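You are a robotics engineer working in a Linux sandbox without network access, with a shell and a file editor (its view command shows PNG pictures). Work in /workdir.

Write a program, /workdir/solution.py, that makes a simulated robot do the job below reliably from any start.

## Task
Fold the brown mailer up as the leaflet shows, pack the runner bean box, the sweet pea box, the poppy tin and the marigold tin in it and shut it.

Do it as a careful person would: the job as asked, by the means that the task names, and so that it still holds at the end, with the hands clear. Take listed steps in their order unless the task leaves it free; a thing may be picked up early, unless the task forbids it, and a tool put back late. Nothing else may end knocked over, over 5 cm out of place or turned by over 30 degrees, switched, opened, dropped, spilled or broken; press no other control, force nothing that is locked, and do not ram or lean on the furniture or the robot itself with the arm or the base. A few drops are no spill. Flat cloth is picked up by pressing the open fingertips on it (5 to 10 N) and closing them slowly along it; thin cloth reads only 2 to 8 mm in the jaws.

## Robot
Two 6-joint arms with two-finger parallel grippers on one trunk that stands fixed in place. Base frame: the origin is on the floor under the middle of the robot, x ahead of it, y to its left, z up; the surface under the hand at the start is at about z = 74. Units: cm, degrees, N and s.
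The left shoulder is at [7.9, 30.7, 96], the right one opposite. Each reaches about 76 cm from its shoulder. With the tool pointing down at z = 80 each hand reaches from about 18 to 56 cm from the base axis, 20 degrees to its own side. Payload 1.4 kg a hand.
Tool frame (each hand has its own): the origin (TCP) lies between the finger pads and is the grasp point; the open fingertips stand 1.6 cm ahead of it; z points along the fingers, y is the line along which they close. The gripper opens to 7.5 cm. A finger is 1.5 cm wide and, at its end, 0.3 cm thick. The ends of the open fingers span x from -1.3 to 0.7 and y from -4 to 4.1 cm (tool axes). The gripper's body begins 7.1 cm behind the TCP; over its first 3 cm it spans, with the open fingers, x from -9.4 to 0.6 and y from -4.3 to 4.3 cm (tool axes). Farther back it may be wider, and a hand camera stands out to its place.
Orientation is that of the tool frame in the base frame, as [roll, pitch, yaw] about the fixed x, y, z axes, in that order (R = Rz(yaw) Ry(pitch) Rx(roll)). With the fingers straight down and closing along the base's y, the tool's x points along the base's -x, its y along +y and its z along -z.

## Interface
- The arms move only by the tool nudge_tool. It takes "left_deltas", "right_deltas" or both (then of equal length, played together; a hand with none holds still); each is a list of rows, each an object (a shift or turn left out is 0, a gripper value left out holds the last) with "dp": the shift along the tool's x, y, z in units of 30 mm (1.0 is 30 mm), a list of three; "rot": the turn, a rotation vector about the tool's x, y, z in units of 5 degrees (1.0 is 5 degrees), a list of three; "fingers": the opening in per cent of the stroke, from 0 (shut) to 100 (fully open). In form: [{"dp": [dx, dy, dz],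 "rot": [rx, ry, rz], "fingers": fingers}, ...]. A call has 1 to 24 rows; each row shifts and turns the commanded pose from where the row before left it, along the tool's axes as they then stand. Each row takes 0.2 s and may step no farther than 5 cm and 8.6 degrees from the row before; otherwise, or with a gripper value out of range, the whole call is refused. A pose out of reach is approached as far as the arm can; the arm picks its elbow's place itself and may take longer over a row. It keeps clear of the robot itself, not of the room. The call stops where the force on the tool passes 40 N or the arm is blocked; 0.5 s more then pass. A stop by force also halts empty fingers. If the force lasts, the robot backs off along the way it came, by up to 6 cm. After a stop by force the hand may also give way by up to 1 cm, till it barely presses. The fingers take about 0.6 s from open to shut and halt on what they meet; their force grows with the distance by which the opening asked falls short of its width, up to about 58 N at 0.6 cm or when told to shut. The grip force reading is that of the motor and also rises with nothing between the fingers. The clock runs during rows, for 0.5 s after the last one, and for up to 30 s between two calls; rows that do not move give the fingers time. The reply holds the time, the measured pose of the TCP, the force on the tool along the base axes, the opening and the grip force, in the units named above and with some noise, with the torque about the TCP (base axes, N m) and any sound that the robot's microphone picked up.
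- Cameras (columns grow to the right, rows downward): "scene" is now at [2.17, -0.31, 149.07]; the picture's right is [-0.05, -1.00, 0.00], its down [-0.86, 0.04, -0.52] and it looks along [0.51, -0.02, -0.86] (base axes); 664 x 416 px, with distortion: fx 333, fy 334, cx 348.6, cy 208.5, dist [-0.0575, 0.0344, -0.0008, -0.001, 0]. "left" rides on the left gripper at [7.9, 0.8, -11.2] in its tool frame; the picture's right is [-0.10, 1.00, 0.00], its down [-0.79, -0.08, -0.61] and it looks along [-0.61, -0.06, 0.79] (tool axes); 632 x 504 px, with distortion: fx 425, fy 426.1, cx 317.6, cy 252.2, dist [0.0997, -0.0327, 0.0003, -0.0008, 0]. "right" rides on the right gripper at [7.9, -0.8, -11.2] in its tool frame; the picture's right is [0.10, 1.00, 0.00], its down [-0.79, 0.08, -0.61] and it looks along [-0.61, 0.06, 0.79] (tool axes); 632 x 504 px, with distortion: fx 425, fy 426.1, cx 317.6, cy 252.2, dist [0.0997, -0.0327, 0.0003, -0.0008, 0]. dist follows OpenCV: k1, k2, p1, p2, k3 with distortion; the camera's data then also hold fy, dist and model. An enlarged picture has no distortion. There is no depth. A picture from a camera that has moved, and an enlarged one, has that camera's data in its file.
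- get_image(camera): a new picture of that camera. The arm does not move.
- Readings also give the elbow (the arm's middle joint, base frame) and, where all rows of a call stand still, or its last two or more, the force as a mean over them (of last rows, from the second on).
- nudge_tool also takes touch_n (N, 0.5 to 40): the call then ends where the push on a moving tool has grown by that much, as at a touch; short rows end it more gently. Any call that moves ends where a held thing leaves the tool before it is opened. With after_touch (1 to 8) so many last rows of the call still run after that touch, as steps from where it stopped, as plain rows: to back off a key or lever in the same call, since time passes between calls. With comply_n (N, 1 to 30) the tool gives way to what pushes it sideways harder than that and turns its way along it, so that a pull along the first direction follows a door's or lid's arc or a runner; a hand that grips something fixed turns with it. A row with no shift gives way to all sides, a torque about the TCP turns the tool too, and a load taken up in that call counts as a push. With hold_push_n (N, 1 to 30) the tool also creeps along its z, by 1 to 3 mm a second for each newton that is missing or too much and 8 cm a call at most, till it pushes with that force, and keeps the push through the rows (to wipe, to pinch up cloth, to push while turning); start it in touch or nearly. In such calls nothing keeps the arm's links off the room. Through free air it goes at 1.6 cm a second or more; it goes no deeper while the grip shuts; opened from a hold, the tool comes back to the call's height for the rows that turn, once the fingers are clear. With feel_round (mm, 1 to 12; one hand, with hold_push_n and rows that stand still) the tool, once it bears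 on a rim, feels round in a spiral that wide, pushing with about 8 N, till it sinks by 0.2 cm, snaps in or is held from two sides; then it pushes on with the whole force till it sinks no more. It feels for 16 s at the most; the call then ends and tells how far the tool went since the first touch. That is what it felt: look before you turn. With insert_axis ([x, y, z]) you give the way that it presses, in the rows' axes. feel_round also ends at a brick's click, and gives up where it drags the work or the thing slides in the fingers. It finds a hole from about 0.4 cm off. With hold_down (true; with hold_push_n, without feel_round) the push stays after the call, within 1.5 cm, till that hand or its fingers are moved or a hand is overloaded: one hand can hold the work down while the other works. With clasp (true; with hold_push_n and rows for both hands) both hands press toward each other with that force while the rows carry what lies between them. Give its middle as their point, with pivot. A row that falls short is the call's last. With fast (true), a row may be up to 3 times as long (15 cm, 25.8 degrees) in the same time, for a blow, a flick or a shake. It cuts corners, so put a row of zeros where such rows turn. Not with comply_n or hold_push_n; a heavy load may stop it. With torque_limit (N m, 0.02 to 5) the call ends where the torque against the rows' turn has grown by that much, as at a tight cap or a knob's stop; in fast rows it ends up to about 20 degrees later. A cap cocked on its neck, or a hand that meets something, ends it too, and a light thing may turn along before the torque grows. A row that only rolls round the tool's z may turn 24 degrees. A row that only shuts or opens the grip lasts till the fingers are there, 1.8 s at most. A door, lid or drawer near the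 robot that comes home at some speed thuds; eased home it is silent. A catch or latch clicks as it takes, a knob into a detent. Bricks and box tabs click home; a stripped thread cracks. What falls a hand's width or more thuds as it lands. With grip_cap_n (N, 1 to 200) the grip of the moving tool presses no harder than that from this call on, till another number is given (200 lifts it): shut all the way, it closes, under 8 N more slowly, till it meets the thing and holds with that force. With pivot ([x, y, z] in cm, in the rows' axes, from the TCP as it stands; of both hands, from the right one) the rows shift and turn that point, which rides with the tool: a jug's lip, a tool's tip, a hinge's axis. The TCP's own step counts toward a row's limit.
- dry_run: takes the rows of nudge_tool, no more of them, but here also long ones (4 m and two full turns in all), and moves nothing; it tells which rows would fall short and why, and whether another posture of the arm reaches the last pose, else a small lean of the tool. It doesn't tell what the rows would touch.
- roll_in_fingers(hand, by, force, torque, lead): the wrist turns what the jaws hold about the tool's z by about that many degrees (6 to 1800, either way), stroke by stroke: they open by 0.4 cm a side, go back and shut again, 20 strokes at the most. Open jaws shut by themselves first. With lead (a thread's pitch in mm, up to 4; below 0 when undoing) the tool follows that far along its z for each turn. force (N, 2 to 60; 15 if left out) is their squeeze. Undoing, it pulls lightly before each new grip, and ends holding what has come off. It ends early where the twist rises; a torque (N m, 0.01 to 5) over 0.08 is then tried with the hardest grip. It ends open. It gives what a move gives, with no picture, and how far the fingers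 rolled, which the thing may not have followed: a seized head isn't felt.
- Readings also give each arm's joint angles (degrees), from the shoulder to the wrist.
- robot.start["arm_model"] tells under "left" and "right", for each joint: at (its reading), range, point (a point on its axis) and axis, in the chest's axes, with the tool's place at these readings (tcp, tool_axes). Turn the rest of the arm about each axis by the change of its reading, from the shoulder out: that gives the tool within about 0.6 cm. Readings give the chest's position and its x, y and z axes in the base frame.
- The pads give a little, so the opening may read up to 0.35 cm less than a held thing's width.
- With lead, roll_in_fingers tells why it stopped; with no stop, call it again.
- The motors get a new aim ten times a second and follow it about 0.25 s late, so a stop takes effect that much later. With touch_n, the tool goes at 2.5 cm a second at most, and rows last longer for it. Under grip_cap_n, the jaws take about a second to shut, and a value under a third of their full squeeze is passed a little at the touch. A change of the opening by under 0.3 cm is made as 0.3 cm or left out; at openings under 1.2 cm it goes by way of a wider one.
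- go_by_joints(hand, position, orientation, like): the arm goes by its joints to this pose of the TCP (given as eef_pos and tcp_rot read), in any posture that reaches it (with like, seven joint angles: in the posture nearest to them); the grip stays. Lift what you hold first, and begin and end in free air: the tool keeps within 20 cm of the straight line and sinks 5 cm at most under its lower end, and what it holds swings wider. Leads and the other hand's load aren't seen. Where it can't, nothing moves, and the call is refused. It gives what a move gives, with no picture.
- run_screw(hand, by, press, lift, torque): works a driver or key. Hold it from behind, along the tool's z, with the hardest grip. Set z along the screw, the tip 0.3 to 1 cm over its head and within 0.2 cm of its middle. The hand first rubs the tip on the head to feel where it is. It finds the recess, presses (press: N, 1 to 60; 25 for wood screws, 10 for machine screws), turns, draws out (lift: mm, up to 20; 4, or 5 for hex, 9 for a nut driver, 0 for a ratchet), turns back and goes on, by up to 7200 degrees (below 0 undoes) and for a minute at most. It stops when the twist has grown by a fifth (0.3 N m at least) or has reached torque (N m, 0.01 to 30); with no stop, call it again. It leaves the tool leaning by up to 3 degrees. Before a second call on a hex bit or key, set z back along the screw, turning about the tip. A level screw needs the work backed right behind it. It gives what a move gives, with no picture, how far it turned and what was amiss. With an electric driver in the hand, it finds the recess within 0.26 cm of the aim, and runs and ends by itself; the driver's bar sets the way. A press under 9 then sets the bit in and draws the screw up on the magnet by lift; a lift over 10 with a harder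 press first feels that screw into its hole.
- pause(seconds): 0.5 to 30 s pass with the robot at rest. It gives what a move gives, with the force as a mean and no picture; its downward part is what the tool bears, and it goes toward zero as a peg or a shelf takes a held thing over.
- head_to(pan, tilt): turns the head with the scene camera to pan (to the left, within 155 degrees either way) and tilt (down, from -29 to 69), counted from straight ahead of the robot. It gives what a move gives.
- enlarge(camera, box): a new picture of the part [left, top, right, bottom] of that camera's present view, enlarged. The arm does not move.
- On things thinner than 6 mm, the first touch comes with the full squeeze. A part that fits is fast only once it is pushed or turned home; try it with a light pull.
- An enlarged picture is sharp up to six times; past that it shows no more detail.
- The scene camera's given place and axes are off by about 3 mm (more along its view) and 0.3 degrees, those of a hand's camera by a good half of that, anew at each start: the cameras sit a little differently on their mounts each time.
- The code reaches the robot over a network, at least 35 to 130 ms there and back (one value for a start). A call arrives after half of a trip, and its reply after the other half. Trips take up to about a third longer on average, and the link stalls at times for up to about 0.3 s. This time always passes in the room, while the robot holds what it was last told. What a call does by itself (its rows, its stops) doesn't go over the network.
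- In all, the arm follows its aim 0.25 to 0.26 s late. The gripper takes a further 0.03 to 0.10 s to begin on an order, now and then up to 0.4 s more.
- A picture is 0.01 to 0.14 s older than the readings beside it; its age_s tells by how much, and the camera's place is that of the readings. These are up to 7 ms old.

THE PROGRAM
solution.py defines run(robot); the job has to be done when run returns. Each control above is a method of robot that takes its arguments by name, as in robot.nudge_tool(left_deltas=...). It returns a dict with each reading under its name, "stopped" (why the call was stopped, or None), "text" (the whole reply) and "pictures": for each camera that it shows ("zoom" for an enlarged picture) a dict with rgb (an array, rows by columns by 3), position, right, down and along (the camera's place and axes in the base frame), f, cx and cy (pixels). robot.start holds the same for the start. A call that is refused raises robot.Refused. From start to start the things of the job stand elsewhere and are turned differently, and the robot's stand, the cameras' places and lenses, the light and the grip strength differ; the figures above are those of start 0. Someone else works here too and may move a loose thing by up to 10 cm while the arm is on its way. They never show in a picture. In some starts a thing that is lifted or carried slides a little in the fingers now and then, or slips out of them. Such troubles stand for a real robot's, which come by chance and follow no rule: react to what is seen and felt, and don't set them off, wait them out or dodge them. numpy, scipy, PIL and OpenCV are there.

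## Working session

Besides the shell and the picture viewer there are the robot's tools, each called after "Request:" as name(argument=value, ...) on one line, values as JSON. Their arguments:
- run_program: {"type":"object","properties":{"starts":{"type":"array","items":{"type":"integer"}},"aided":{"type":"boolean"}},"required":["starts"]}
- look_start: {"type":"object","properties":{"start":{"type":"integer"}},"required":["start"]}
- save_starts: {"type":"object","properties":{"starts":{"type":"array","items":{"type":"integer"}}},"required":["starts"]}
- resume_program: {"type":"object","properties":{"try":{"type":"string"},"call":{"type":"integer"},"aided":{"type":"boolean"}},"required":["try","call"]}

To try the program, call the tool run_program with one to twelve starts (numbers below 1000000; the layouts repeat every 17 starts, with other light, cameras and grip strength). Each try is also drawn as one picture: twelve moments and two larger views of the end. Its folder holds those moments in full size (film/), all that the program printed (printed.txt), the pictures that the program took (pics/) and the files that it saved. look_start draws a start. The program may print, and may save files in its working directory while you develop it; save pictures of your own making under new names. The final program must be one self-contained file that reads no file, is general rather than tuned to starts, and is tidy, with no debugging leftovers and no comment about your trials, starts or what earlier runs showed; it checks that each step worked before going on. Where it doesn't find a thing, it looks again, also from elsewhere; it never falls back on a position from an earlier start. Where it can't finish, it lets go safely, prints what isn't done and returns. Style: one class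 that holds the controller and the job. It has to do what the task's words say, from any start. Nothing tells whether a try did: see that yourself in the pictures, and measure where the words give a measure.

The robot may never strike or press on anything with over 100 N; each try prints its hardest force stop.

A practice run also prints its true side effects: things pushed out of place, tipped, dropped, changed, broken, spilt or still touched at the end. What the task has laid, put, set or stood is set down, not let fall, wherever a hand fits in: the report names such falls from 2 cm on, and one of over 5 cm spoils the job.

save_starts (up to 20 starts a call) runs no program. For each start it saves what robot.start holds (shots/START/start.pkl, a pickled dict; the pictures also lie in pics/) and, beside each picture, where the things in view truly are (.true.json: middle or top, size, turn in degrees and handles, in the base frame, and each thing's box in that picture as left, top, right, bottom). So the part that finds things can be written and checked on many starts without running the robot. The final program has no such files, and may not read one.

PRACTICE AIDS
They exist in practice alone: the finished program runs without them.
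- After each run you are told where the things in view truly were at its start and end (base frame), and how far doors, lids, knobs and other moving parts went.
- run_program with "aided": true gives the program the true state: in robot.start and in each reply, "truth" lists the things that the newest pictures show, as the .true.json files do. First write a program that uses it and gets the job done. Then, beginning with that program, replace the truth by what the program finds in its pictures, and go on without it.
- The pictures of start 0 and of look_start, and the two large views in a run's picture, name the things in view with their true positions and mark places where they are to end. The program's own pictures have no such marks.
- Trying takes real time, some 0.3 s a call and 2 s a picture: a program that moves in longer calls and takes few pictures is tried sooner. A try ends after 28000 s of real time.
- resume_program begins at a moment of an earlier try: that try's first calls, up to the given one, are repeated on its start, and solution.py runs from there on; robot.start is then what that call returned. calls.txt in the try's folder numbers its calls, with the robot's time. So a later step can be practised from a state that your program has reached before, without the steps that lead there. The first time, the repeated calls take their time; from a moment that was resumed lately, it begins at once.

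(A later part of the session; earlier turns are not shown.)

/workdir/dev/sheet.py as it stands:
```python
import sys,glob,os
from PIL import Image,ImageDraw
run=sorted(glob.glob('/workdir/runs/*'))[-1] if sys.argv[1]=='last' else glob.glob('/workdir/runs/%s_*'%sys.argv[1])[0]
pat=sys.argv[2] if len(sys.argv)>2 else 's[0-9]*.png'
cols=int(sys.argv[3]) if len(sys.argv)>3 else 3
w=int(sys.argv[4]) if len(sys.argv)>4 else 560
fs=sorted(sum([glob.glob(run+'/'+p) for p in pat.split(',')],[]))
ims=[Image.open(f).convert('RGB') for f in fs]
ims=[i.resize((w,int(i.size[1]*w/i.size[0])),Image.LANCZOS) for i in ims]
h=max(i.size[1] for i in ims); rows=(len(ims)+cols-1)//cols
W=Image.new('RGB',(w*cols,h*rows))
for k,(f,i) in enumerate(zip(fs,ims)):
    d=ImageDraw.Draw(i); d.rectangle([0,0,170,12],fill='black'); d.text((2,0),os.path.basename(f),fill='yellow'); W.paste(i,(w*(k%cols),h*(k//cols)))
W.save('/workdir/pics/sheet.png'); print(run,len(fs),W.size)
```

```bash
cd /workdir && cat src/a_head.py src/b_motion.py
```

```text
"""Fold a roll-end mailer, pack four seed packs in it and shut it.

Lengths are in cm and angles in degrees. The mailer's own axes are u (along its
length), v (from the front wall to the lid) and w (up from the table).
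"""
from collections import namedtuple

import cv2
import numpy as np
from scipy.ndimage import map_coordinates
from scipy.optimize import least_squares
from scipy.spatial.transform import Rotation

X, Y, Z = np.eye(3)
DOWN = np.diag([-1.0, 1.0, -1.0])
HANDS = ("left", "right")
SIDE = {"left": -1, "right": 1}  # sign of u on each hand's side of the mailer
TABLE = 74.0
CARD = 0.28

TIP = np.array([-0.25, 0.0, 1.6])  # end of the shut fingers, in tool axes
JOINTS = [0, 1, 3, 4, 5, 6]
LINK_MASS = np.array([0.6, 1.45, 1.0, 0.45, 0.35, 1.0])
# Errors of an arm: joint zeros, mount, camera seat and sag per N m.
ERROR_MEAN = np.r_[np.zeros(18), 0.05, 0.03, 0.2, 0.35]
ERROR_SPREAD = np.r_[0.7, 0.7, 0.7, 3, 3, 3, [0.8] * 6, [0.17] * 6, 0.02, 0.03, 0.07, 0.15]
WRIST_PLAY = np.array([0, 0, 0, 0.15, 0.1, 0])
STIFFNESS = np.array([70, 70, 70, 11, 9, 8])  # of the joints, N m per radian

HALF_BLANK = [
    (0, -10.38), (0.55, -10.53), (0.95, -10.92), (1.1, -11.45), (9.82, -11.45), (9.82, -11.27),
    (12.53, -11.05), (15, -9.66), (15, -6.35), (14.62, -5.96), (15.92, -5.82), (15.92, -5.4),
    (22.16, -5.08), (22.16, 5.08), (15.92, 5.4), (15.92, 5.82), (14.62, 5.96), (15, 6.38),
    (15, 9.73), (12.53, 11.09), (9.82, 11.27), (9.82, 11.5), (8.98, 11.5), (8.98, 11.7),
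    (9.98, 11.92), (10.97, 12.48), (11.97, 13.47), (12.96, 14.85), (13.82, 16.39), (13.82, 20.1),
    (8.98, 21.8), (8.98, 22.49), (8.47, 22.49), (8.47, 25.5), (8.2, 26.5), (7.25, 27.4),
    (6.25, 27.68), (0, 27.68)]
OUTLINE = np.array(HALF_BLANK + [(-u, v) for u, v in HALF_BLANK[-2:0:-1]])
SLOTS = [np.array([(9.2, 1.78), (9.2, 4.16), (9.65, 4.16), (9.65, 1.78)])[::a * b] * (a, b)
         for a in (1, -1) for b in (1, -1)]
TABLE_HUE = np.array([-0.24, 0.22])  # log(R/G), log(G/B)

# Each panel's parent, a point on its crease, the way that it extends from there, and its
# corners in the flat blank. Of those in the middle only the half at +u is listed.
MIDDLE_PANELS = {
    "floor": (None, None, None, [(10.08, -5.65), (10.08, 5.65)]),
    "front": ("floor", (0, -5.65), (0, -1), [(9.82, -11.45), (9.82, -5.65)]),
    "back": ("floor", (0, 5.65), (0, 1), [(9.82, 5.65), (9.82, 11.46)]),
    "lid": ("back", (0, 11.46), (0, 1), [(8.98, 11.46), (8.98, 22.46)]),
    "flap": ("lid", (0, 22.46), (0, 1),
             [(8.47, 22.46), (8.47, 25.5), (8.2, 26.5), (7.25, 27.4), (6.25, 27.68)])}
SIDE_PANELS = {
    "front ear": ("front", (9.75, 0), (1, 0), [(9.75, -11.27), (12.53, -11.05), (15, -9.66),
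                                              (15, -6.35), (14.62, -5.96), (9.75, -5.96)]),
    "back ear": ("back", (9.75, 0), (1, 0), [(9.75, 5.96), (14.62, 5.96), (15, 6.38),
                                            (15, 9.73), (12.53, 11.09), (9.75, 11.27)]),
    "wing": ("lid", (8.95, 0), (1, 0), [(8.95, 11.7), (9.98, 11.92), (10.97, 12.48), (11.97, 13.47),
                                       (12.96, 14.85), (13.82, 16.39), (13.82, 20.1), (8.95, 21.8)]),
    "outer": ("floor", (10.08, 0), (1, 0), [(10.08, -5.82), (15.9, -5.82), (15.9, 5.82), (10.08, 5.82)]),
    "top": ("outer", (15.9, 0), (1, 0), [(15.9, -5.4), (16.57, -5.37), (16.57, 5.37), (15.9, 5.4)]),
    "inner": ("top", (16.57, 0), (1, 0), [(16.57, -5.37), (22.16, -5.08), (22.16, 5.08), (16.57, 5.37)])}
Panel = namedtuple("Panel", "parent crease way corners")
PANELS = {name: Panel(parent, crease, way, np.array(half + [(-u, v) for u, v in half[::-1]]))
          for name, (parent, crease, way, half) in MIDDLE_PANELS.items()}
PANELS.update({
    f"{hand} {name}": Panel(parent if parent in MIDDLE_PANELS else f"{hand} {parent}",
                            (side * crease[0], 0), (side, 0), np.array(corners[::side]) * (side, 1))
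    for hand, side in SIDE.items() for name, (parent, crease, _, corners) in SIDE_PANELS.items()})

# Where the fingertips are to be, how far open, and the force (N) that they are to exert.
Waypoint = namedtuple("Waypoint", "tip axes opening push", defaults=(None, None, np.zeros(3)))


class Unfinished(Exception):
    """A step of the job could not be done."""


def vec(*values):
    return np.array(values, float)


def unit(v):
    return np.asarray(v, float) / np.linalg.norm(v)


def sin(degrees):
    return np.sin(np.radians(degrees))


def cos(degrees):
    return np.cos(np.radians(degrees))


def wrap(degrees, period=360):
    return (degrees + period / 2) % period - period / 2


def turn(axis, degrees=1.0):
    """Rotation matrix about a unit axis, or for a rotation vector in degrees."""
    return cv2.Rodrigues(np.radians(np.asarray(axis, float) * degrees))[0]


def turn_of(matrix):
    """Rotation vector, in degrees."""
    return Rotation.from_matrix(matrix).as_rotvec(degrees=True)


def frame(z, x):
    """Tool axes with the fingers along z and the camera's side toward x."""
    z = unit(z)
    x = unit(x - np.dot(x, z) * z)
    return np.column_stack([x, np.cross(z, x), z])


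def folded(angles):
    """For each panel, the rotation and shift that take it from the flat blank to its place."""
    poses = {"floor": (np.eye(3), CARD / 2 * Z)}
    for name, (parent, crease, way, _) in PANELS.items():
        if parent:
            rotation, shift = poses[parent]
            bent = rotation @ turn((way[1], -way[0], 0), angles.get(name, 0))
            poses[name] = bent, shift + (rotation - bent)[:, :2] @ crease
    return poses


def camera_pose(picture):
    return picture["position"], np.column_stack([picture[k] for k in ("right", "down", "along")])


def posed(picture, position, axes):
    return dict(picture, position=position, right=axes[:, 0], down=axes[:, 1], along=axes[:, 2])


def project(picture, points):
    """Pixels of points; those far outside the view come out negative."""
    d = np.asarray(points, float) - picture["position"]
    depth = d @ picture["along"]
    ahead = depth > 0.55 * np.linalg.norm(d, axis=-1)
    depth = np.where(ahead, depth, 1.0)
    x, y = d @ picture["right"] / depth, d @ picture["down"] / depth
    if "dist" in picture:
        k1, k2, p1, p2, k3 = picture["dist"]
        r2 = x * x + y * y
        gain = 1 + r2 * (k1 + r2 * (k2 + r2 * k3))
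        x, y = (x * gain + 2 * p1 * x * y + p2 * (r2 + 2 * x * x),
                y * gain + 2 * p2 * x * y + p1 * (r2 + 2 * y * y))
    pixels = np.stack([picture["f"] * x + picture["cx"],
                       picture.get("fy", picture["f"]) * y + picture["cy"]], -1)
    return np.where(ahead[..., None], pixels, -99.0)


def in_view(picture, pixels, border=0):
    height, width = picture["rgb"].shape[:2]
    return np.all((pixels > border) & (pixels < vec(width, height) - 1 - border), axis=-1)


def sample(image, pixels):
    """Values of an image on a grid of pixels."""
    pixels = pixels.astype(np.float32)
    return cv2.remap(image.astype(np.float32), pixels[..., 0], pixels[..., 1], cv2.INTER_LINEAR)


def along_edges(polygon, gap=0.4):
    """Points along a counter-clockwise polygon, and the outward normals there."""
    points, normals = [], []
    for a, b in zip(polygon, np.roll(polygon, -1, 0)):
        length = np.linalg.norm(b - a)
        count = int(length / gap + 0.2)
        for k in range(count):
            points.append(a + (b - a) * (k + 0.5) / count)
            normals.append(vec(b[1] - a[1], a[0] - b[0]) / length)
    return np.array(points), np.array(normals)


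class MailerJob:
    """The controller of the two arms, and the job."""

    def __init__(self, robot):
        self.robot = robot
        self.reply = robot.start
        self.chain, self.camera_seat = {}, {}
        for hand in HANDS:
            model = robot.start["arm_model"][hand]
            chest = np.array(robot.start["chest position"])
            self.chain[hand] = dict(
                at=np.array(model["at"])[JOINTS], range=np.array(model["range"])[JOINTS],
                point=np.array(model["point"])[JOINTS] + chest,
                axis=np.array([unit(model["axis"][j]) for j in JOINTS]),
                tcp=model["tcp"] + chest,
                axes=Rotation.from_matrix(np.transpose(model["tool_axes"])).as_matrix())
            tcp, axes = self.reading(hand)
            position, view = camera_pose(robot.start["pictures"][hand])
            self.camera_seat[hand] = axes.T @ (position - tcp), axes.T @ view
        self.lens = {hand: robot.start["pictures"][hand] for hand in HANDS}
        self.errors = {hand: ERROR_MEAN.copy() for hand in HANDS}
        self.command = {hand: self.reading(hand) for hand in HANDS}
        self.aim = {hand: Waypoint(*self.tip(hand)) for hand in HANDS}
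        self.scene_fix = np.zeros(3), np.eye(3)
        self.origin, self.axes, self.angles = None, None, {}

    # ----- Kinematics -----

    def forward(self, hand, angles):
        """TCP, tool axes, and the joints' points and axes, by the nominal model."""
        chain = self.chain[hand]
        rotation, shift = np.eye(3), np.zeros(3)
        points, axes = [], []
        for point, axis, angle in zip(chain["point"], chain["axis"], angles - chain["at"]):
            points.append(rotation @ point + shift)
            axes.append(rotation @ axis)
            rotation = rotation @ turn(axis, angle)
            shift = points[-1] - rotation @ point
        return (rotation @ chain["tcp"] + shift, rotation @ chain["axes"],
                np.array(points), np.array(axes))

    def inverse(self, hand, tcp, axes, guess=None):
        """Joint angles for a pose, and by how many degrees they stay within their ranges."""
        chain = self.chain[hand]
        angles = vec(0, 40, 90, 30, 90, 0) if guess is None else np.array(guess, float)
        for _ in range(40):
            now, now_axes, points, joint_axes = self.forward(hand, angles)
            miss = np.r_[tcp - now, 15 * cv2.Rodrigues(axes @ now_axes.T)[0].ravel()]
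            if np.linalg.norm(miss) < 0.01:
                low, high = chain["range"].T
                return angles, min(np.min(angles - low), np.min(high - angles))
            jacobian = np.vstack([np.cross(joint_axes, now - points).T, 15 * joint_axes.T])
            step = np.degrees(np.linalg.solve(jacobian.T @ jacobian + 0.3 * np.eye(6),
                                              jacobian.T @ miss))
            angles = angles + step * min(1, 25 / np.abs(step).max())
            angles[2] = max(angles[2], 1)
        return angles, -10 * np.linalg.norm(miss)

    def gravity_torques(self, hand, angles):
        tcp, axes, points, joint_axes = self.forward(hand, angles)
        centres = np.vstack([points[0], (points[1:4] + points[2:5]) / 2,
                             tcp + axes @ (-4.4, 0, -16.6), tcp + axes @ (-4, 0, -8.5)])
        moments = [LINK_MASS[j:] @ (centres[j:] - points[j]) for j in range(6)]
        return 0.0981 * np.sum(np.cross(moments, -Z) * joint_axes, axis=1)

    def true_pose(self, hand, angles, errors=None, torques=None):
        """Where the TCP truly is at these joint readings."""
        errors = self.errors[hand] if errors is None else errors
        torques = self.gravity_torques(hand, angles) if torques is None else torques
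        sag = np.r_[0, errors[18:], 0] * torques + WRIST_PLAY * np.tanh(torques / 0.05)
        tcp, axes, points, _ = self.forward(hand, angles + errors[:6] + sag)
        mount = turn(errors[9:12])
        return points[0] + errors[6:9] + mount @ (tcp - points[0]), mount @ axes

    def true_camera(self, hand, tcp, axes, errors=None):
        errors = self.errors[hand] if errors is None else errors
        position, view = self.camera_seat[hand]
        return tcp + axes @ (position + errors[12:15]), axes @ turn(errors[15:18]) @ view

    def reading(self, hand):
        return (np.array(self.reply[hand + "_eef_pos"]),
                Rotation.from_euler("xyz", self.reply[hand + "_tcp_rot"], degrees=True).as_matrix())

    def joints(self, hand, pose=None):
        """Joint angles at a pose as it is read (the present one by default)."""
        guess = np.array(self.reply[hand + "_joint angles"])[JOINTS]
        return self.inverse(hand, *(pose or self.reading(hand)), guess)[0]

    def tip(self, hand, pose=None):
        """True place of the fingertips' middle, and the true tool axes."""
        tcp, axes = self.true_pose(hand, self.joints(hand, pose))
        return tcp + axes @ TIP, axes

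    def jacobian(self, hand, angles):
        """How the tip moves with the joints, in m per radian."""
        tcp, axes, points, joint_axes = self.forward(hand, angles)
        return np.cross(joint_axes, tcp + axes @ TIP - points).T / 100

    def order_for(self, hand, tip, axes, push, angles):
        """The pose to command so that the tip truly gets there and pushes with that force."""
        for _ in range(3):
            read, read_axes, _, _ = self.forward(hand, angles)
            tcp, true_axes = self.true_pose(hand, angles)
            order = tip - axes @ TIP + read - tcp, read_axes @ true_axes.T @ axes
            before, angles = angles, self.inverse(hand, *order, angles)[0]
            if np.abs(angles - before).max() < 1:
                break
        if push.any():
            give = np.degrees(push @ self.jacobian(hand, angles) / STIFFNESS)
            order = self.forward(hand, angles + give)[:2]
        return order, angles

    # ----- Motion -----

    def rows_through(self, ways, step, swing):
        """Cut the hands' waypoints into rows that they play together."""
        rows = {hand: [] for hand in ways}
        last = {hand: self.aim[hand] for hand in ways}
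        for k in range(max(len(way) for way in ways.values())):
            legs, count = {}, 1
            for hand, way in ways.items():
                start, goal = last[hand], Waypoint(*way[min(k, len(way) - 1)])
                last[hand] = goal = goal._replace(
                    tip=start.tip if goal.tip is None else np.array(goal.tip, float),
                    axes=start.axes if goal.axes is None else goal.axes)
                spin = turn_of(start.axes.T @ goal.axes)
                legs[hand] = start, goal, spin
                count = max(count, int(np.linalg.norm(goal.tip - start.tip) / step + 0.999),
                            int(np.linalg.norm(goal.push - start.push) / 3 + 0.999),
                            int(np.linalg.norm(spin) / swing + 0.999))
            for hand, (start, goal, spin) in legs.items():
                for part in np.arange(1, count + 1) / count:
                    opening = goal.opening
                    if opening is not None and start.opening is not None:
                        opening = start.opening + part * (opening - start.opening)
                    rows[hand].append(Waypoint(
                        start.tip + part * (goal.tip - start.tip), start.axes @ turn(spin, part),
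                        opening, start.push + part * (goal.push - start.push)))
        return rows

    def move(self, ways, step=4.0, swing=8.0, **options):
        """Play waypoints for one hand or both. False if the move was cut short."""
        rows = self.rows_through(ways, step, swing)
        total = len(next(iter(rows.values())))
        for first in range(0, total, 24):
            deltas = {hand + "_deltas": self.deltas(hand, rows[hand][first:first + 24])
                      for hand in rows}
            self.reply = self.robot.nudge_tool(**deltas, **options)
            self.trace(deltas)
            short = [hand for hand in rows
                     if self.reply["stopped"] or f"{hand} hand out of reach" in self.reply["text"]]
            for hand in short:
                self.command[hand] = self.reading(hand)
                self.aim[hand] = Waypoint(*self.tip(hand))
            if short:
                return False
        return True

    def go(self, ways, **options):
        """A move that has to run to its end."""
        if not self.move(ways, **options):
            raise Unfinished("a move was cut short")

    def deltas(self, hand, rows):
        """The rows as steps from the commanded pose."""
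        angles, steps = self.joints(hand, self.command[hand]), []
        for row in rows:
            (last, last_axes), aim = self.command[hand], self.aim[hand]
            shift, spin = np.zeros(3), np.zeros(3)
            if not all(np.allclose(row[k], aim[k]) for k in (0, 1, 3)):
                (order, axes), angles = self.order_for(hand, row.tip, row.axes, row.push, angles)
                shift, spin = last_axes.T @ (order - last), turn_of(last_axes.T @ axes)
                shift *= min(1, 4.9 / max(np.linalg.norm(shift), 1e-9))
                spin *= min(1, 8.5 / max(np.linalg.norm(spin), 1e-9))
            steps.append({"dp": (shift / 3).tolist(), "rot": (spin / 5).tolist()})
            if row.opening is not None:
                steps[-1]["fingers"] = float(np.clip(row.opening / 7.5 * 100, 0, 100))
            self.command[hand] = last + last_axes @ shift, last_axes @ turn(spin)
            self.aim[hand] = row if row.opening is not None else row._replace(opening=aim.opening)
        return steps

    def settle(self, goals, tolerance=0.1, tries=3):
        """Bring free tips to their goals in spite of the joints' friction."""
        for _ in range(tries):
            misses = {hand: goal - self.tip(hand)[0] for hand, goal in goals.items()}
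            ways = {hand: [(self.aim[hand][0] + 0.8 * miss, None)]
                    for hand, miss in misses.items() if np.linalg.norm(miss) > tolerance}
            if not ways:
                return
            self.move(ways)

    def lag(self, hand):
        """How far the tip stays from its aim: the push that it gives, as by a spring."""
        return self.tip(hand)[0] - self.aim[hand][0]

    def gap(self, hand):
        return self.reply[hand + "_finger_gap"]

    def park(self, *hands):
        """Lift the hands and take them out of the scene camera's view."""
        hands = hands or HANDS
        self.move({hand: [(np.r_[self.aim[hand][0][:2], max(self.aim[hand][0][2], 90)], None),
                          (vec(34, -42 * SIDE[hand], 94), DOWN)] for hand in hands})

    def at(self, u, v, w=0.0):
        """A point given in the mailer's axes."""
        return self.origin + self.axes @ vec(u, v, w)
```

```bash
cd /workdir && cat src/c_vision.py src/e_fold.py src/z_dev.py
```

```text
    # ----- Seeing the flat blank -----

    def scene(self, points=None, margin=3.0):
        """A picture from the head, enlarged round the given points."""
        shift, rotation = self.scene_fix

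        def mended(picture):
            position, view = camera_pose(picture)
            return posed(picture, position + shift, rotation @ view)

        if points is None:
            self.overview = self.robot.get_image(camera="scene")["pictures"]["scene"]
            return mended(self.overview)
        corners = np.reshape(points, (-1, 1, 3)) + margin * np.vstack([np.eye(3), -np.eye(3)])
        pixels = project(mended(self.overview), corners.reshape(-1, 3))
        size = vec(*self.overview["rgb"].shape[1::-1])
        box = np.r_[np.clip(pixels.min(0), 0, size - 40), np.clip(pixels.max(0), 40, size)]
        reply = self.robot.enlarge(camera="scene", box=[int(b) for b in box])
        return mended(reply["pictures"]["zoom"])

    def hand_view(self, hand):
        picture = self.robot.get_image(camera=hand)["pictures"][hand]
        return posed(picture, *self.true_camera(hand, *self.true_pose(hand, self.joints(hand))))

    @staticmethod
    def colours(picture):
        """Masks of the card and of the table, and every pixel's hue without the colour cast."""
        logs = np.log(cv2.GaussianBlur(picture["rgb"].astype(np.float32), (0, 0), 0.8) + 4)
        hue = logs[..., :2] - logs[..., 1:]
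        some, centre = hue[::4, ::4].reshape(-1, 2), TABLE_HUE
        for radius in (0.12, 0.09, 0.06, 0.05):
            near = np.linalg.norm(some - centre, axis=1) < radius
            if near.sum() > 100:
                centre = some[near].mean(0)
        hue = hue - 0.8 * (centre - TABLE_HUE)
        table = np.linalg.norm(hue - TABLE_HUE, axis=2) < 0.11
        card = np.all((hue > (0.06, 0.14)) & (hue < (0.33, 0.5)), axis=2)
        return card, table, hue

    def match_blank(self, picture, origin, axes, reach, turns, scale):
        """The blank's pose, near the given one, that best fits the picture's colours."""
        card, table, _ = self.colours(picture)
        half, span = int(30 * scale), int((30 + reach) * scale)
        middle = vec(0, 7, 0)
        grid = np.arange(-span, span + 1) / scale
        plane = np.dstack([*np.meshgrid(grid, grid), np.full((len(grid),) * 2, CARD)])
        seen = sample(card * 1.0 - table, project(picture, origin + (plane + middle) @ axes.T))
        found = []
        for angle in turns:
            shape = np.zeros((2 * half + 1,) * 2, np.uint8)
            corners = (OUTLINE - middle[:2]) @ turn(Z, angle)[:2, :2].T * scale + half
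            cv2.fillPoly(shape, [np.round(corners * 8).astype(np.int32)], 1, shift=3)
            pattern = 2.0 * shape - cv2.dilate(shape, np.ones((int(4 * scale) + 1,) * 2, np.uint8))
            fit = cv2.matchTemplate(seen, pattern.astype(np.float32), cv2.TM_CCORR)
            _, score, _, place = cv2.minMaxLoc(fit)
            found.append((score, angle, (vec(*place) - (span - half)) / scale))
        _, angle, shift = max(found, key=lambda f: f[0])
        turned = axes @ turn(Z, angle)
        return origin + axes @ (middle + np.r_[shift, 0]) - turned @ middle, turned

    @staticmethod
    def find_edges(picture, layers, points, normals, reach):
        """Look across each expected edge for the step from card to table."""
        red, card, table = layers
        pixels = project(picture, points)
        tangent = project(picture, points + 0.05 * np.cross(Z, normals)) - pixels
        across = tangent[:, ::-1] * (1, -1) / (np.linalg.norm(tangent, axis=1)[:, None] + 1e-9)
        outward = project(picture, points + 0.05 * normals) - pixels
        across *= np.sign(np.sum(across * outward, axis=1))[:, None]
        steps = np.arange(-reach - 6, reach + 6.01, 0.5)
        lines = (pixels[:, None] + steps[:, None] * across[:, None]).transpose(2, 0, 1)[::-1]
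        level = map_coordinates(red, lines, order=1, mode="nearest")
        on_card, on_table = (map_coordinates(mask, lines, order=0) for mask in (card, table))
        drop = np.pad(level[:, :-2] - level[:, 2:], ((0, 0), (1, 1)))
        k = np.arange(12, len(steps) - 12)
        score = drop[:, k] * (on_card[:, k - 5] & on_card[:, k - 9]
                              & (on_table[:, k + 5] | on_table[:, k + 8] | on_table[:, k + 12]))
        best, each = k[score.argmax(1)], np.arange(len(points))
        a, b, c = (drop[each, best + n] for n in (-1, 0, 1))
        offset = steps[best] + np.clip(0.25 * (a - c) / np.minimum(a - 2 * b + c, -1e-6), -0.5, 0.5)
        good = (score.max(1) > 6) & in_view(picture, pixels, 6)
        return good, pixels + offset[:, None] * across, across

    def fit_view(self, picture, origin, axes):
        """The camera's pose if the blank lies at the given one, and that pose's weight matrix."""
        card, table, _ = self.colours(picture)
        layers = cv2.GaussianBlur(picture["rgb"][..., 0].astype(np.float32), (0, 0), 0.7), card, table
        rough, rough_axes = self.match_blank(picture, origin, axes, 4, range(-8, 9, 2), 3)
        position, view = camera_pose(picture)
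        position = origin + axes @ rough_axes.T @ (position - rough)
        view = axes @ rough_axes.T @ view
        points, normals = map(np.vstack, zip(*[along_edges(p) for p in [OUTLINE] + SLOTS]))
        points, normals = origin + CARD * Z + points @ axes[:, :2].T, normals @ axes[:, :2].T

        def camera(x):
            return posed(picture, position + x[:3], turn(x[3:]) @ view)

        x = np.zeros(6)
        for reach in (25, 14, 7, 3, 2):
            good, edges, across = self.find_edges(camera(x), layers, points, normals, reach)
            if good.sum() < 60:
                return None
            fit = least_squares(
                lambda x: np.r_[np.sum((project(camera(x), points[good]) - edges[good])
                                       * across[good], axis=1), 0.1 * x],
                x, loss="cauchy", f_scale=max(reach / 5, 0.5))
            x = fit.x
        if np.mean(np.abs(fit.fun[:-6]) < 1) < 0.85:
            return None
        return camera_pose(camera(x)), fit.jac.T @ fit.jac

    def find_blank(self):
        """Locate the flat blank from the head; its known size also trues that camera."""
        for _ in range(3):
            origin, axes = self.match_blank(self.scene(), vec(36, 0, TABLE), np.eye(3), 32,
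                                            range(0, 360, 6), 1)
            picture = self.scene(origin + OUTLINE @ axes[:, :2].T, 2)
            origin, axes = self.match_blank(picture, origin, axes, 3, range(-6, 7), 3)
            fitted = self.fit_view(picture, origin, axes)
            if fitted is None:
                continue
            (position, view), _ = fitted
            given, given_view = camera_pose(picture)
            twist = turn(Z, turn_of(given_view @ view.T)[2])
            self.axes = twist @ axes
            self.origin = np.r_[(given + twist @ (origin - position))[:2], TABLE]
            if not self.scene_fix[0].any():
                self.scene_fix = (position - given)[2] * Z, twist @ view @ given_view.T
            return
        raise Unfinished("the flat mailer was not found")

    # ----- Calibrating the arms on the blank -----

    def is_free(self, hand, tip, axes, guess=None, floor=TABLE + 4):
        """Joint angles if the pose is in easy reach and clear of the table and the robot's stand."""
        tcp = tip - axes @ TIP
        camera, heel = tcp + axes @ (9, 0, -11), tcp + axes @ (-9, 0, -7)
        if min(camera[2], heel[2]) < floor + 2 or min(camera[0], heel[0]) < 23:
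            return None
        angles, margin = self.inverse(hand, tcp, axes, guess)
        return angles if margin > 7 else None

    def calibration_poses(self, hand, count):
        """Varied poses from which the hand's camera sees much of the blank's outline."""
        rng = np.random.default_rng(0)
        outline = self.origin + along_edges(OUTLINE, 1.0)[0] @ self.axes[:, :2].T
        poses = []
        for _ in range(3000):
            tip = vec(rng.uniform(30, 46), -SIDE[hand] * rng.uniform(-4, 26), rng.uniform(81, 87))
            axes = turn(np.r_[rng.uniform(-38, 38, 2), 0]) @ turn(Z, rng.uniform(-90, 90)) @ DOWN
            camera = posed(self.lens[hand], *self.true_camera(hand, tip - axes @ TIP, axes))
            pixels = project(camera, outline)
            pixels = pixels[in_view(camera, pixels, 10) & (pixels[:, 1] < 300)]
            if len(pixels) > 55 and np.sqrt(np.linalg.eigvalsh(np.cov(pixels.T))[0]) > 55:
                angles = self.is_free(hand, tip, axes)
                if angles is not None and np.all(np.abs(angles[3:] - (15, 90, 0)) < (60, 55, 85)):
                    poses.append((angles, tip, axes))
            if len(poses) == 60:
                break
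        chosen = poses[:1]
        while len(chosen) < min(count, len(poses)):
            chosen.append(max(poses, key=lambda p: min(np.linalg.norm(p[0] - c[0]) for c in chosen)))
        return [pose[1:] for pose in sorted(chosen, key=lambda p: p[0][5])]

    def fit_errors(self, hand, views):
        """Fit the arm's errors to views (joint angles, camera pose, weight). Gives the worst miss."""
        terms = []
        for angles, (position, view), weight in views:
            lever = np.eye(6)
            lever[:3, 3:] = np.radians(np.cross(np.eye(3), 16 * view[:, 2]).T)
            spread = lever @ np.linalg.inv(weight) @ lever.T + np.diag([0.05] * 3 + [0.1] * 3) ** 2
            terms.append((angles, self.gravity_torques(hand, angles), position, view, lever,
                          np.linalg.inv(np.linalg.cholesky(spread))))

        def misses(errors):
            out = [(errors - ERROR_MEAN) / ERROR_SPREAD]
            for angles, torques, position, view, lever, whiten in terms:
                pose = self.true_pose(hand, angles, errors, torques)
                at, axes = self.true_camera(hand, *pose, errors)
                spin = np.degrees(cv2.Rodrigues(axes @ view.T)[0].ravel())
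                out.append(whiten @ lever @ np.r_[at - position, spin])
            return np.concatenate(out)

        fit = least_squares(misses, self.errors[hand], x_scale=10 * ERROR_SPREAD, max_nfev=8)
        self.errors[hand] = fit.x
        self.aim[hand] = Waypoint(*self.tip(hand, self.command[hand]))
        return np.linalg.norm(fit.fun[len(ERROR_MEAN):].reshape(-1, 6), axis=1)

    def calibrate(self, hand, count=8):
        views = []
        for tip, axes in self.calibration_poses(hand, count):
            self.move({hand: [(tip, axes, 0), (tip, axes)]})
            fitted = self.fit_view(self.hand_view(hand), self.origin, self.axes)
            if fitted:
                views.append((self.joints(hand), *fitted))
        self.park(hand)
        misses = self.fit_errors(hand, views)
        self.log("calibrated", hand, len(views), misses.max().round(1))

    # ----- Folding -----

    def tool(self, toward_u, toward_v, camera_side=(0, -1)):
        """Tool axes with the fingers down, but tilted by these angles toward +u and +v."""
        slope = np.tan(np.radians([toward_u, toward_v]))
        return self.axes @ frame(np.r_[slope, -1], vec(*camera_side, 0))

    def on(self, panel, u, v, angles, axes=None, opening=None, press=0.0, shove=0.0, off=0.4):
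        """A waypoint on a panel's outer face, at the place that is (u, v) in the flat blank.

        The panel is pressed the way that it folds, and shoved toward its crease.
        """
        rotation, shift = folded({**self.angles, **angles})[panel]
        push = rotation @ np.r_[-shove * vec(*PANELS[panel].way), press]
        return Waypoint(self.at(*(rotation @ vec(u, v, -off) + shift)), axes, opening, self.axes @ push)

    @staticmethod
    def by_pad(point, outward):
        """The same waypoint for the pad of one open finger: the one on the outward side."""
        across = point.axes[:, 1] * np.sign(point.axes[:, 1] @ outward)
        return point._replace(tip=point.tip - across * point.opening / 2)

    def pinning(self, u, v, axes, force):
        """Waypoints that come down on flat card and pin it to the table."""
        return [(self.at(u, v, 1.6), axes, 0), (self.at(u, v, 0.5), axes, 0, -force * Z)]

    def raise_walls(self):
        """With the lid to one side: crease the front and back walls so that they stay up."""
        rear, fore = HANDS if self.axes[1, 1] > 0 else HANDS[::-1]
        near = -np.sign(self.axes[0, 0])
        u, outward = 3 * near, -self.axes[:, 1]

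        def lean(angle):
            return self.tool(0, angle, (near, 0))

        def swung(angle, radius):
            return self.at(u, 5.65 - radius * cos(angle), radius * sin(angle))

        def edge(angle, radius=17.1, lift=0.0, shove=0.0):
            push = self.axes @ turn(X, -angle) @ vec(0, shove, lift)
            return self.by_pad(Waypoint(swung(angle, radius), lean(8), 7.5, push), outward)

        # The floor swings up about the back crease, by the friction of a pad on the front edge.
        self.go({rear: [(self.at(u, 7.5, 8), lean(-50), 0)] + self.pinning(u, 7.5, lean(-50), 12),
                 fore: [edge(25, 20), edge(5, 18.3), edge(0, 18, -3)]})
        self.go({fore: [edge(0, 17.1, -3, 7)]}, step=1)
        self.go({fore: [edge(a, 17.1, 2.5, 7) for a in (5, 12, 22, 32, 45, 58, 70, 80)]}, step=2)
        self.go({fore: [edge(68, shove=5), edge(55, shove=4), edge(45), edge(36, 18.8),
                        edge(26, 25)]}, step=2.5)
        self.st("rocked")
        # It comes down again with the front wall on a finger, which then folds that wall over.
        self.go({fore: [(self.at(u, -15, 10), lean(8), 0), (self.at(u, -15, 3), lean(54)),
                        (self.at(u, -13, 1), None), (self.at(u, -9.3, 0.7), None)],
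                 rear: [(self.at(u, 7.5, 0.5), None), (self.at(u, 7, 3), lean(-34)),
                        (self.at(u, 2.5, 5), None)]})
        self.go({rear: [(swung(a, 5.4), None) for a in (42, 22, 7)]
                 + [(self.at(u, 0, 0.5), None, 0, -18 * Z)]}, step=1)
        self.go({fore: [self.on("front", u, -10.15, {"front": a}, lean(54 + a / 12), press=6.5)
                        for a in (15, 30, 50, 70, 90, 110, 125, 138)]}, step=1.5)
        self.go({fore: [self.on("front", u, -10.15, {"front": 139}, press=9, shove=5)]})
        self.st("front over", fore)
        # The folded front wall pins the mailer while the other hand goes round behind the lid.
        self.go({rear: [(self.at(u, 0.3, 0.5), None), (self.at(u, 4, 6), None),
                        (self.at(u, 14, 17), None), (self.at(u, 27, 17), None),
                        (self.at(u, 27, 8), lean(-50)), (self.at(u, 25, 2.5), lean(-56)),
                        (self.at(u, 15, 2.2), None)]})
        self.go({rear: [(self.at(u, 11, 2.6), None)]
                 + [self.on("back", u, 11.4, {"back": a}, press=min(a / 20, 5.5))
                    for a in (50, 75, 100, 120, 132, 142)]}, step=2)
        self.st("back over", rear)
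        self.go({rear: [self.on("back", u, 11.4, {"back": a}, off=0.5) for a in (135, 110, 85, 55)]
                 + [(self.at(u, 17, 5), lean(-50))]}, step=3)
        self.go({fore: [self.on("front", u, -10.15, {"front": a}, lean(54 + a / 12), off=0.5)
                        for a in (135, 110, 80, 55)] + [(self.at(u, -14, 6), lean(40))]}, step=2)
        self.st("walls")

    # ----- development only -----
    calls = 0
    shots = 0
    truth = None
    def log(self, *a): print('[%.0f]' % self.reply['time'], *a, flush=True)
    def trace(self, deltas):
        self.note(self.reply)
        extra=[l[:110] for l in self.reply['text'].split('\n') if not l.startswith(('time','left_','right_','chest','head','left joints','right joints')) and 'as much as was asked' not in l and 'stops so far' not in l]
        if extra: self.log('!!', extra)
    def note(self, r):
        if self.truth is None: self.truth = {}
        for t in r.get('truth', []): self.truth[t['name'].replace('brown mailer ', '')] = dict(t, when=self.robot.n)
    def true_angles(self):
        return {''.join(w[0] for w in k.split()): round(t['now']) for k, t in self.truth.items() if 'now' in t and abs(t['now']) > 1.5 and t['when'] >= self.robot.n - 1}
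    def show(self, tag, *hands):
        m = self.truth.get('brown mailer', {})
        self.log(tag, *['%s uvw %s lag %s' % (h[0], (self.axes.T @ (self.tip(h)[0] - self.origin)).round(1), (self.axes.T @ self.lag(h)).round(1)) for h in hands], str(self.true_angles()).replace("'", ''), self.where())
    angles = {}
    def st(self, tag, *hands):
        self.log(tag,str(self.true_angles()).replace("'",'').replace(': ',':').replace(', ',' '),*['%s(%.1f %.1f %.1f) F(%.0f %.0f %.0f)'%(h[0],*(self.axes.T@(self.tip(h)[0]-self.origin)),*(self.axes.T@self.reply[h+'_ft_force'])) for h in hands],self.where())
    def sync(self):
        m=self.truth['brown mailer']; self.origin=vec(*m['centre'][:2],TABLE); self.axes=turn(Z,m['yaw']); self.angles=self.truth_angles()
    def truth_angles(self):
        N={'front wall':'front','back wall':'back','tuck flap':'flap'}
        return {N.get(k,k).replace('lid wing','wing').replace('wall top','top').replace(' wall',''):t['now'] for k,t in self.truth.items() if 'now' in t}
    def where(self):
        m = self.truth['brown mailer']; d = self.axes.T @ (m['centre'] - self.origin)
        return 'box %.1f %.1f %.1f/%.0f%s' % (*d, wrap(m['yaw'] - turn_of(self.axes)[2]), ' tilt %s' % m['tilt'] if m['tilt'] else '')
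    def snap(self, name, where=(0, 3, 3), r=16):
        if isinstance(where, str):
            p = self.hand_view(where)
        else:
            p = self.scene([self.at(*where)], r)
        self.shots += 1; cv2.imwrite('s%02d_%s.png' % (self.shots, name), p['rgb'][:, :, ::-1]); return p
    def save(self, name):
        import pickle, os
        d = {k: v for k, v in self.__dict__.items() if k != 'robot'}; d['aim'] = {h: tuple(a) for h, a in self.aim.items()}
        pickle.dump((d, self.robot.n), open(name + '.ck', 'wb')); self.log('CHECKPOINT', name, os.path.basename(os.getcwd()), 'call', self.robot.n)
    @classmethod
    def load(cls, robot, path):
        import pickle
        d, n = pickle.load(open('/workdir/runs/' + path + '.ck', 'rb')); j = cls.__new__(cls); j.__dict__.update(d); j.robot = Spy(robot, j); j.robot.n = n; j.shots = 0; j.aim = {h: Waypoint(*a) for h, a in j.aim.items()}; return j
    @classmethod
    def fresh(cls, robot):
        j = cls(robot); j.robot = Spy(robot, j); j.note(robot.start); return j

class Spy:
    def __init__(s, r, j): s.r = r; s.n = 0; s.j = j; s.start = r.start; s.Refused = r.Refused
    def __getattr__(s, k):
        def f(**kw):
            out = getattr(s.r, k)(**kw); s.n += 1; s.j.note(out); return out
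        return f
np.set_printoptions(precision=2, suppress=True, linewidth=220)
```

```bash
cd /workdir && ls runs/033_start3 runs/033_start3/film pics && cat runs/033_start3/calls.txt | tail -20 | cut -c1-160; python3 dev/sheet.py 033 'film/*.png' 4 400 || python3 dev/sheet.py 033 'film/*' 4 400
```

```text
pics:
a.png
all0.png
all1.png
blank.png
leaf.png
sheet.png
top.png

runs/033_start3:
calls.txt
film
film.png
pics
printed.txt
solution.py
walls.ck

runs/033_start3/film:
00_53s.png
01_53s.png
02_58s.png
03_58s.png
04_65s.png
05_71s.png
06_81s.png
07_87s.png
08_90s.png
09_90s.png
10_98s.png
11_100s.png
37 49.8 s nudge_tool
38 49.9 s get_image
39 52.7 s nudge_tool
40 52.9 s get_image
41 57.0 s nudge_tool
42 58.2 s nudge_tool
43 62.3 s nudge_tool
44 65.1 s nudge_tool
45 68.3 s nudge_tool
46 71.4 s nudge_tool
47 74.8 s nudge_tool
48 75.8 s nudge_tool
49 81.3 s nudge_tool
50 84.3 s nudge_tool
51 86.5 s nudge_tool
52 89.4 s nudge_tool
53 89.5 s get_image
54 93.2 s nudge_tool
55 98.0 s nudge_tool
56 100.4 s nudge_tool
/workdir/runs/033_start3 12 (1600, 750)
```

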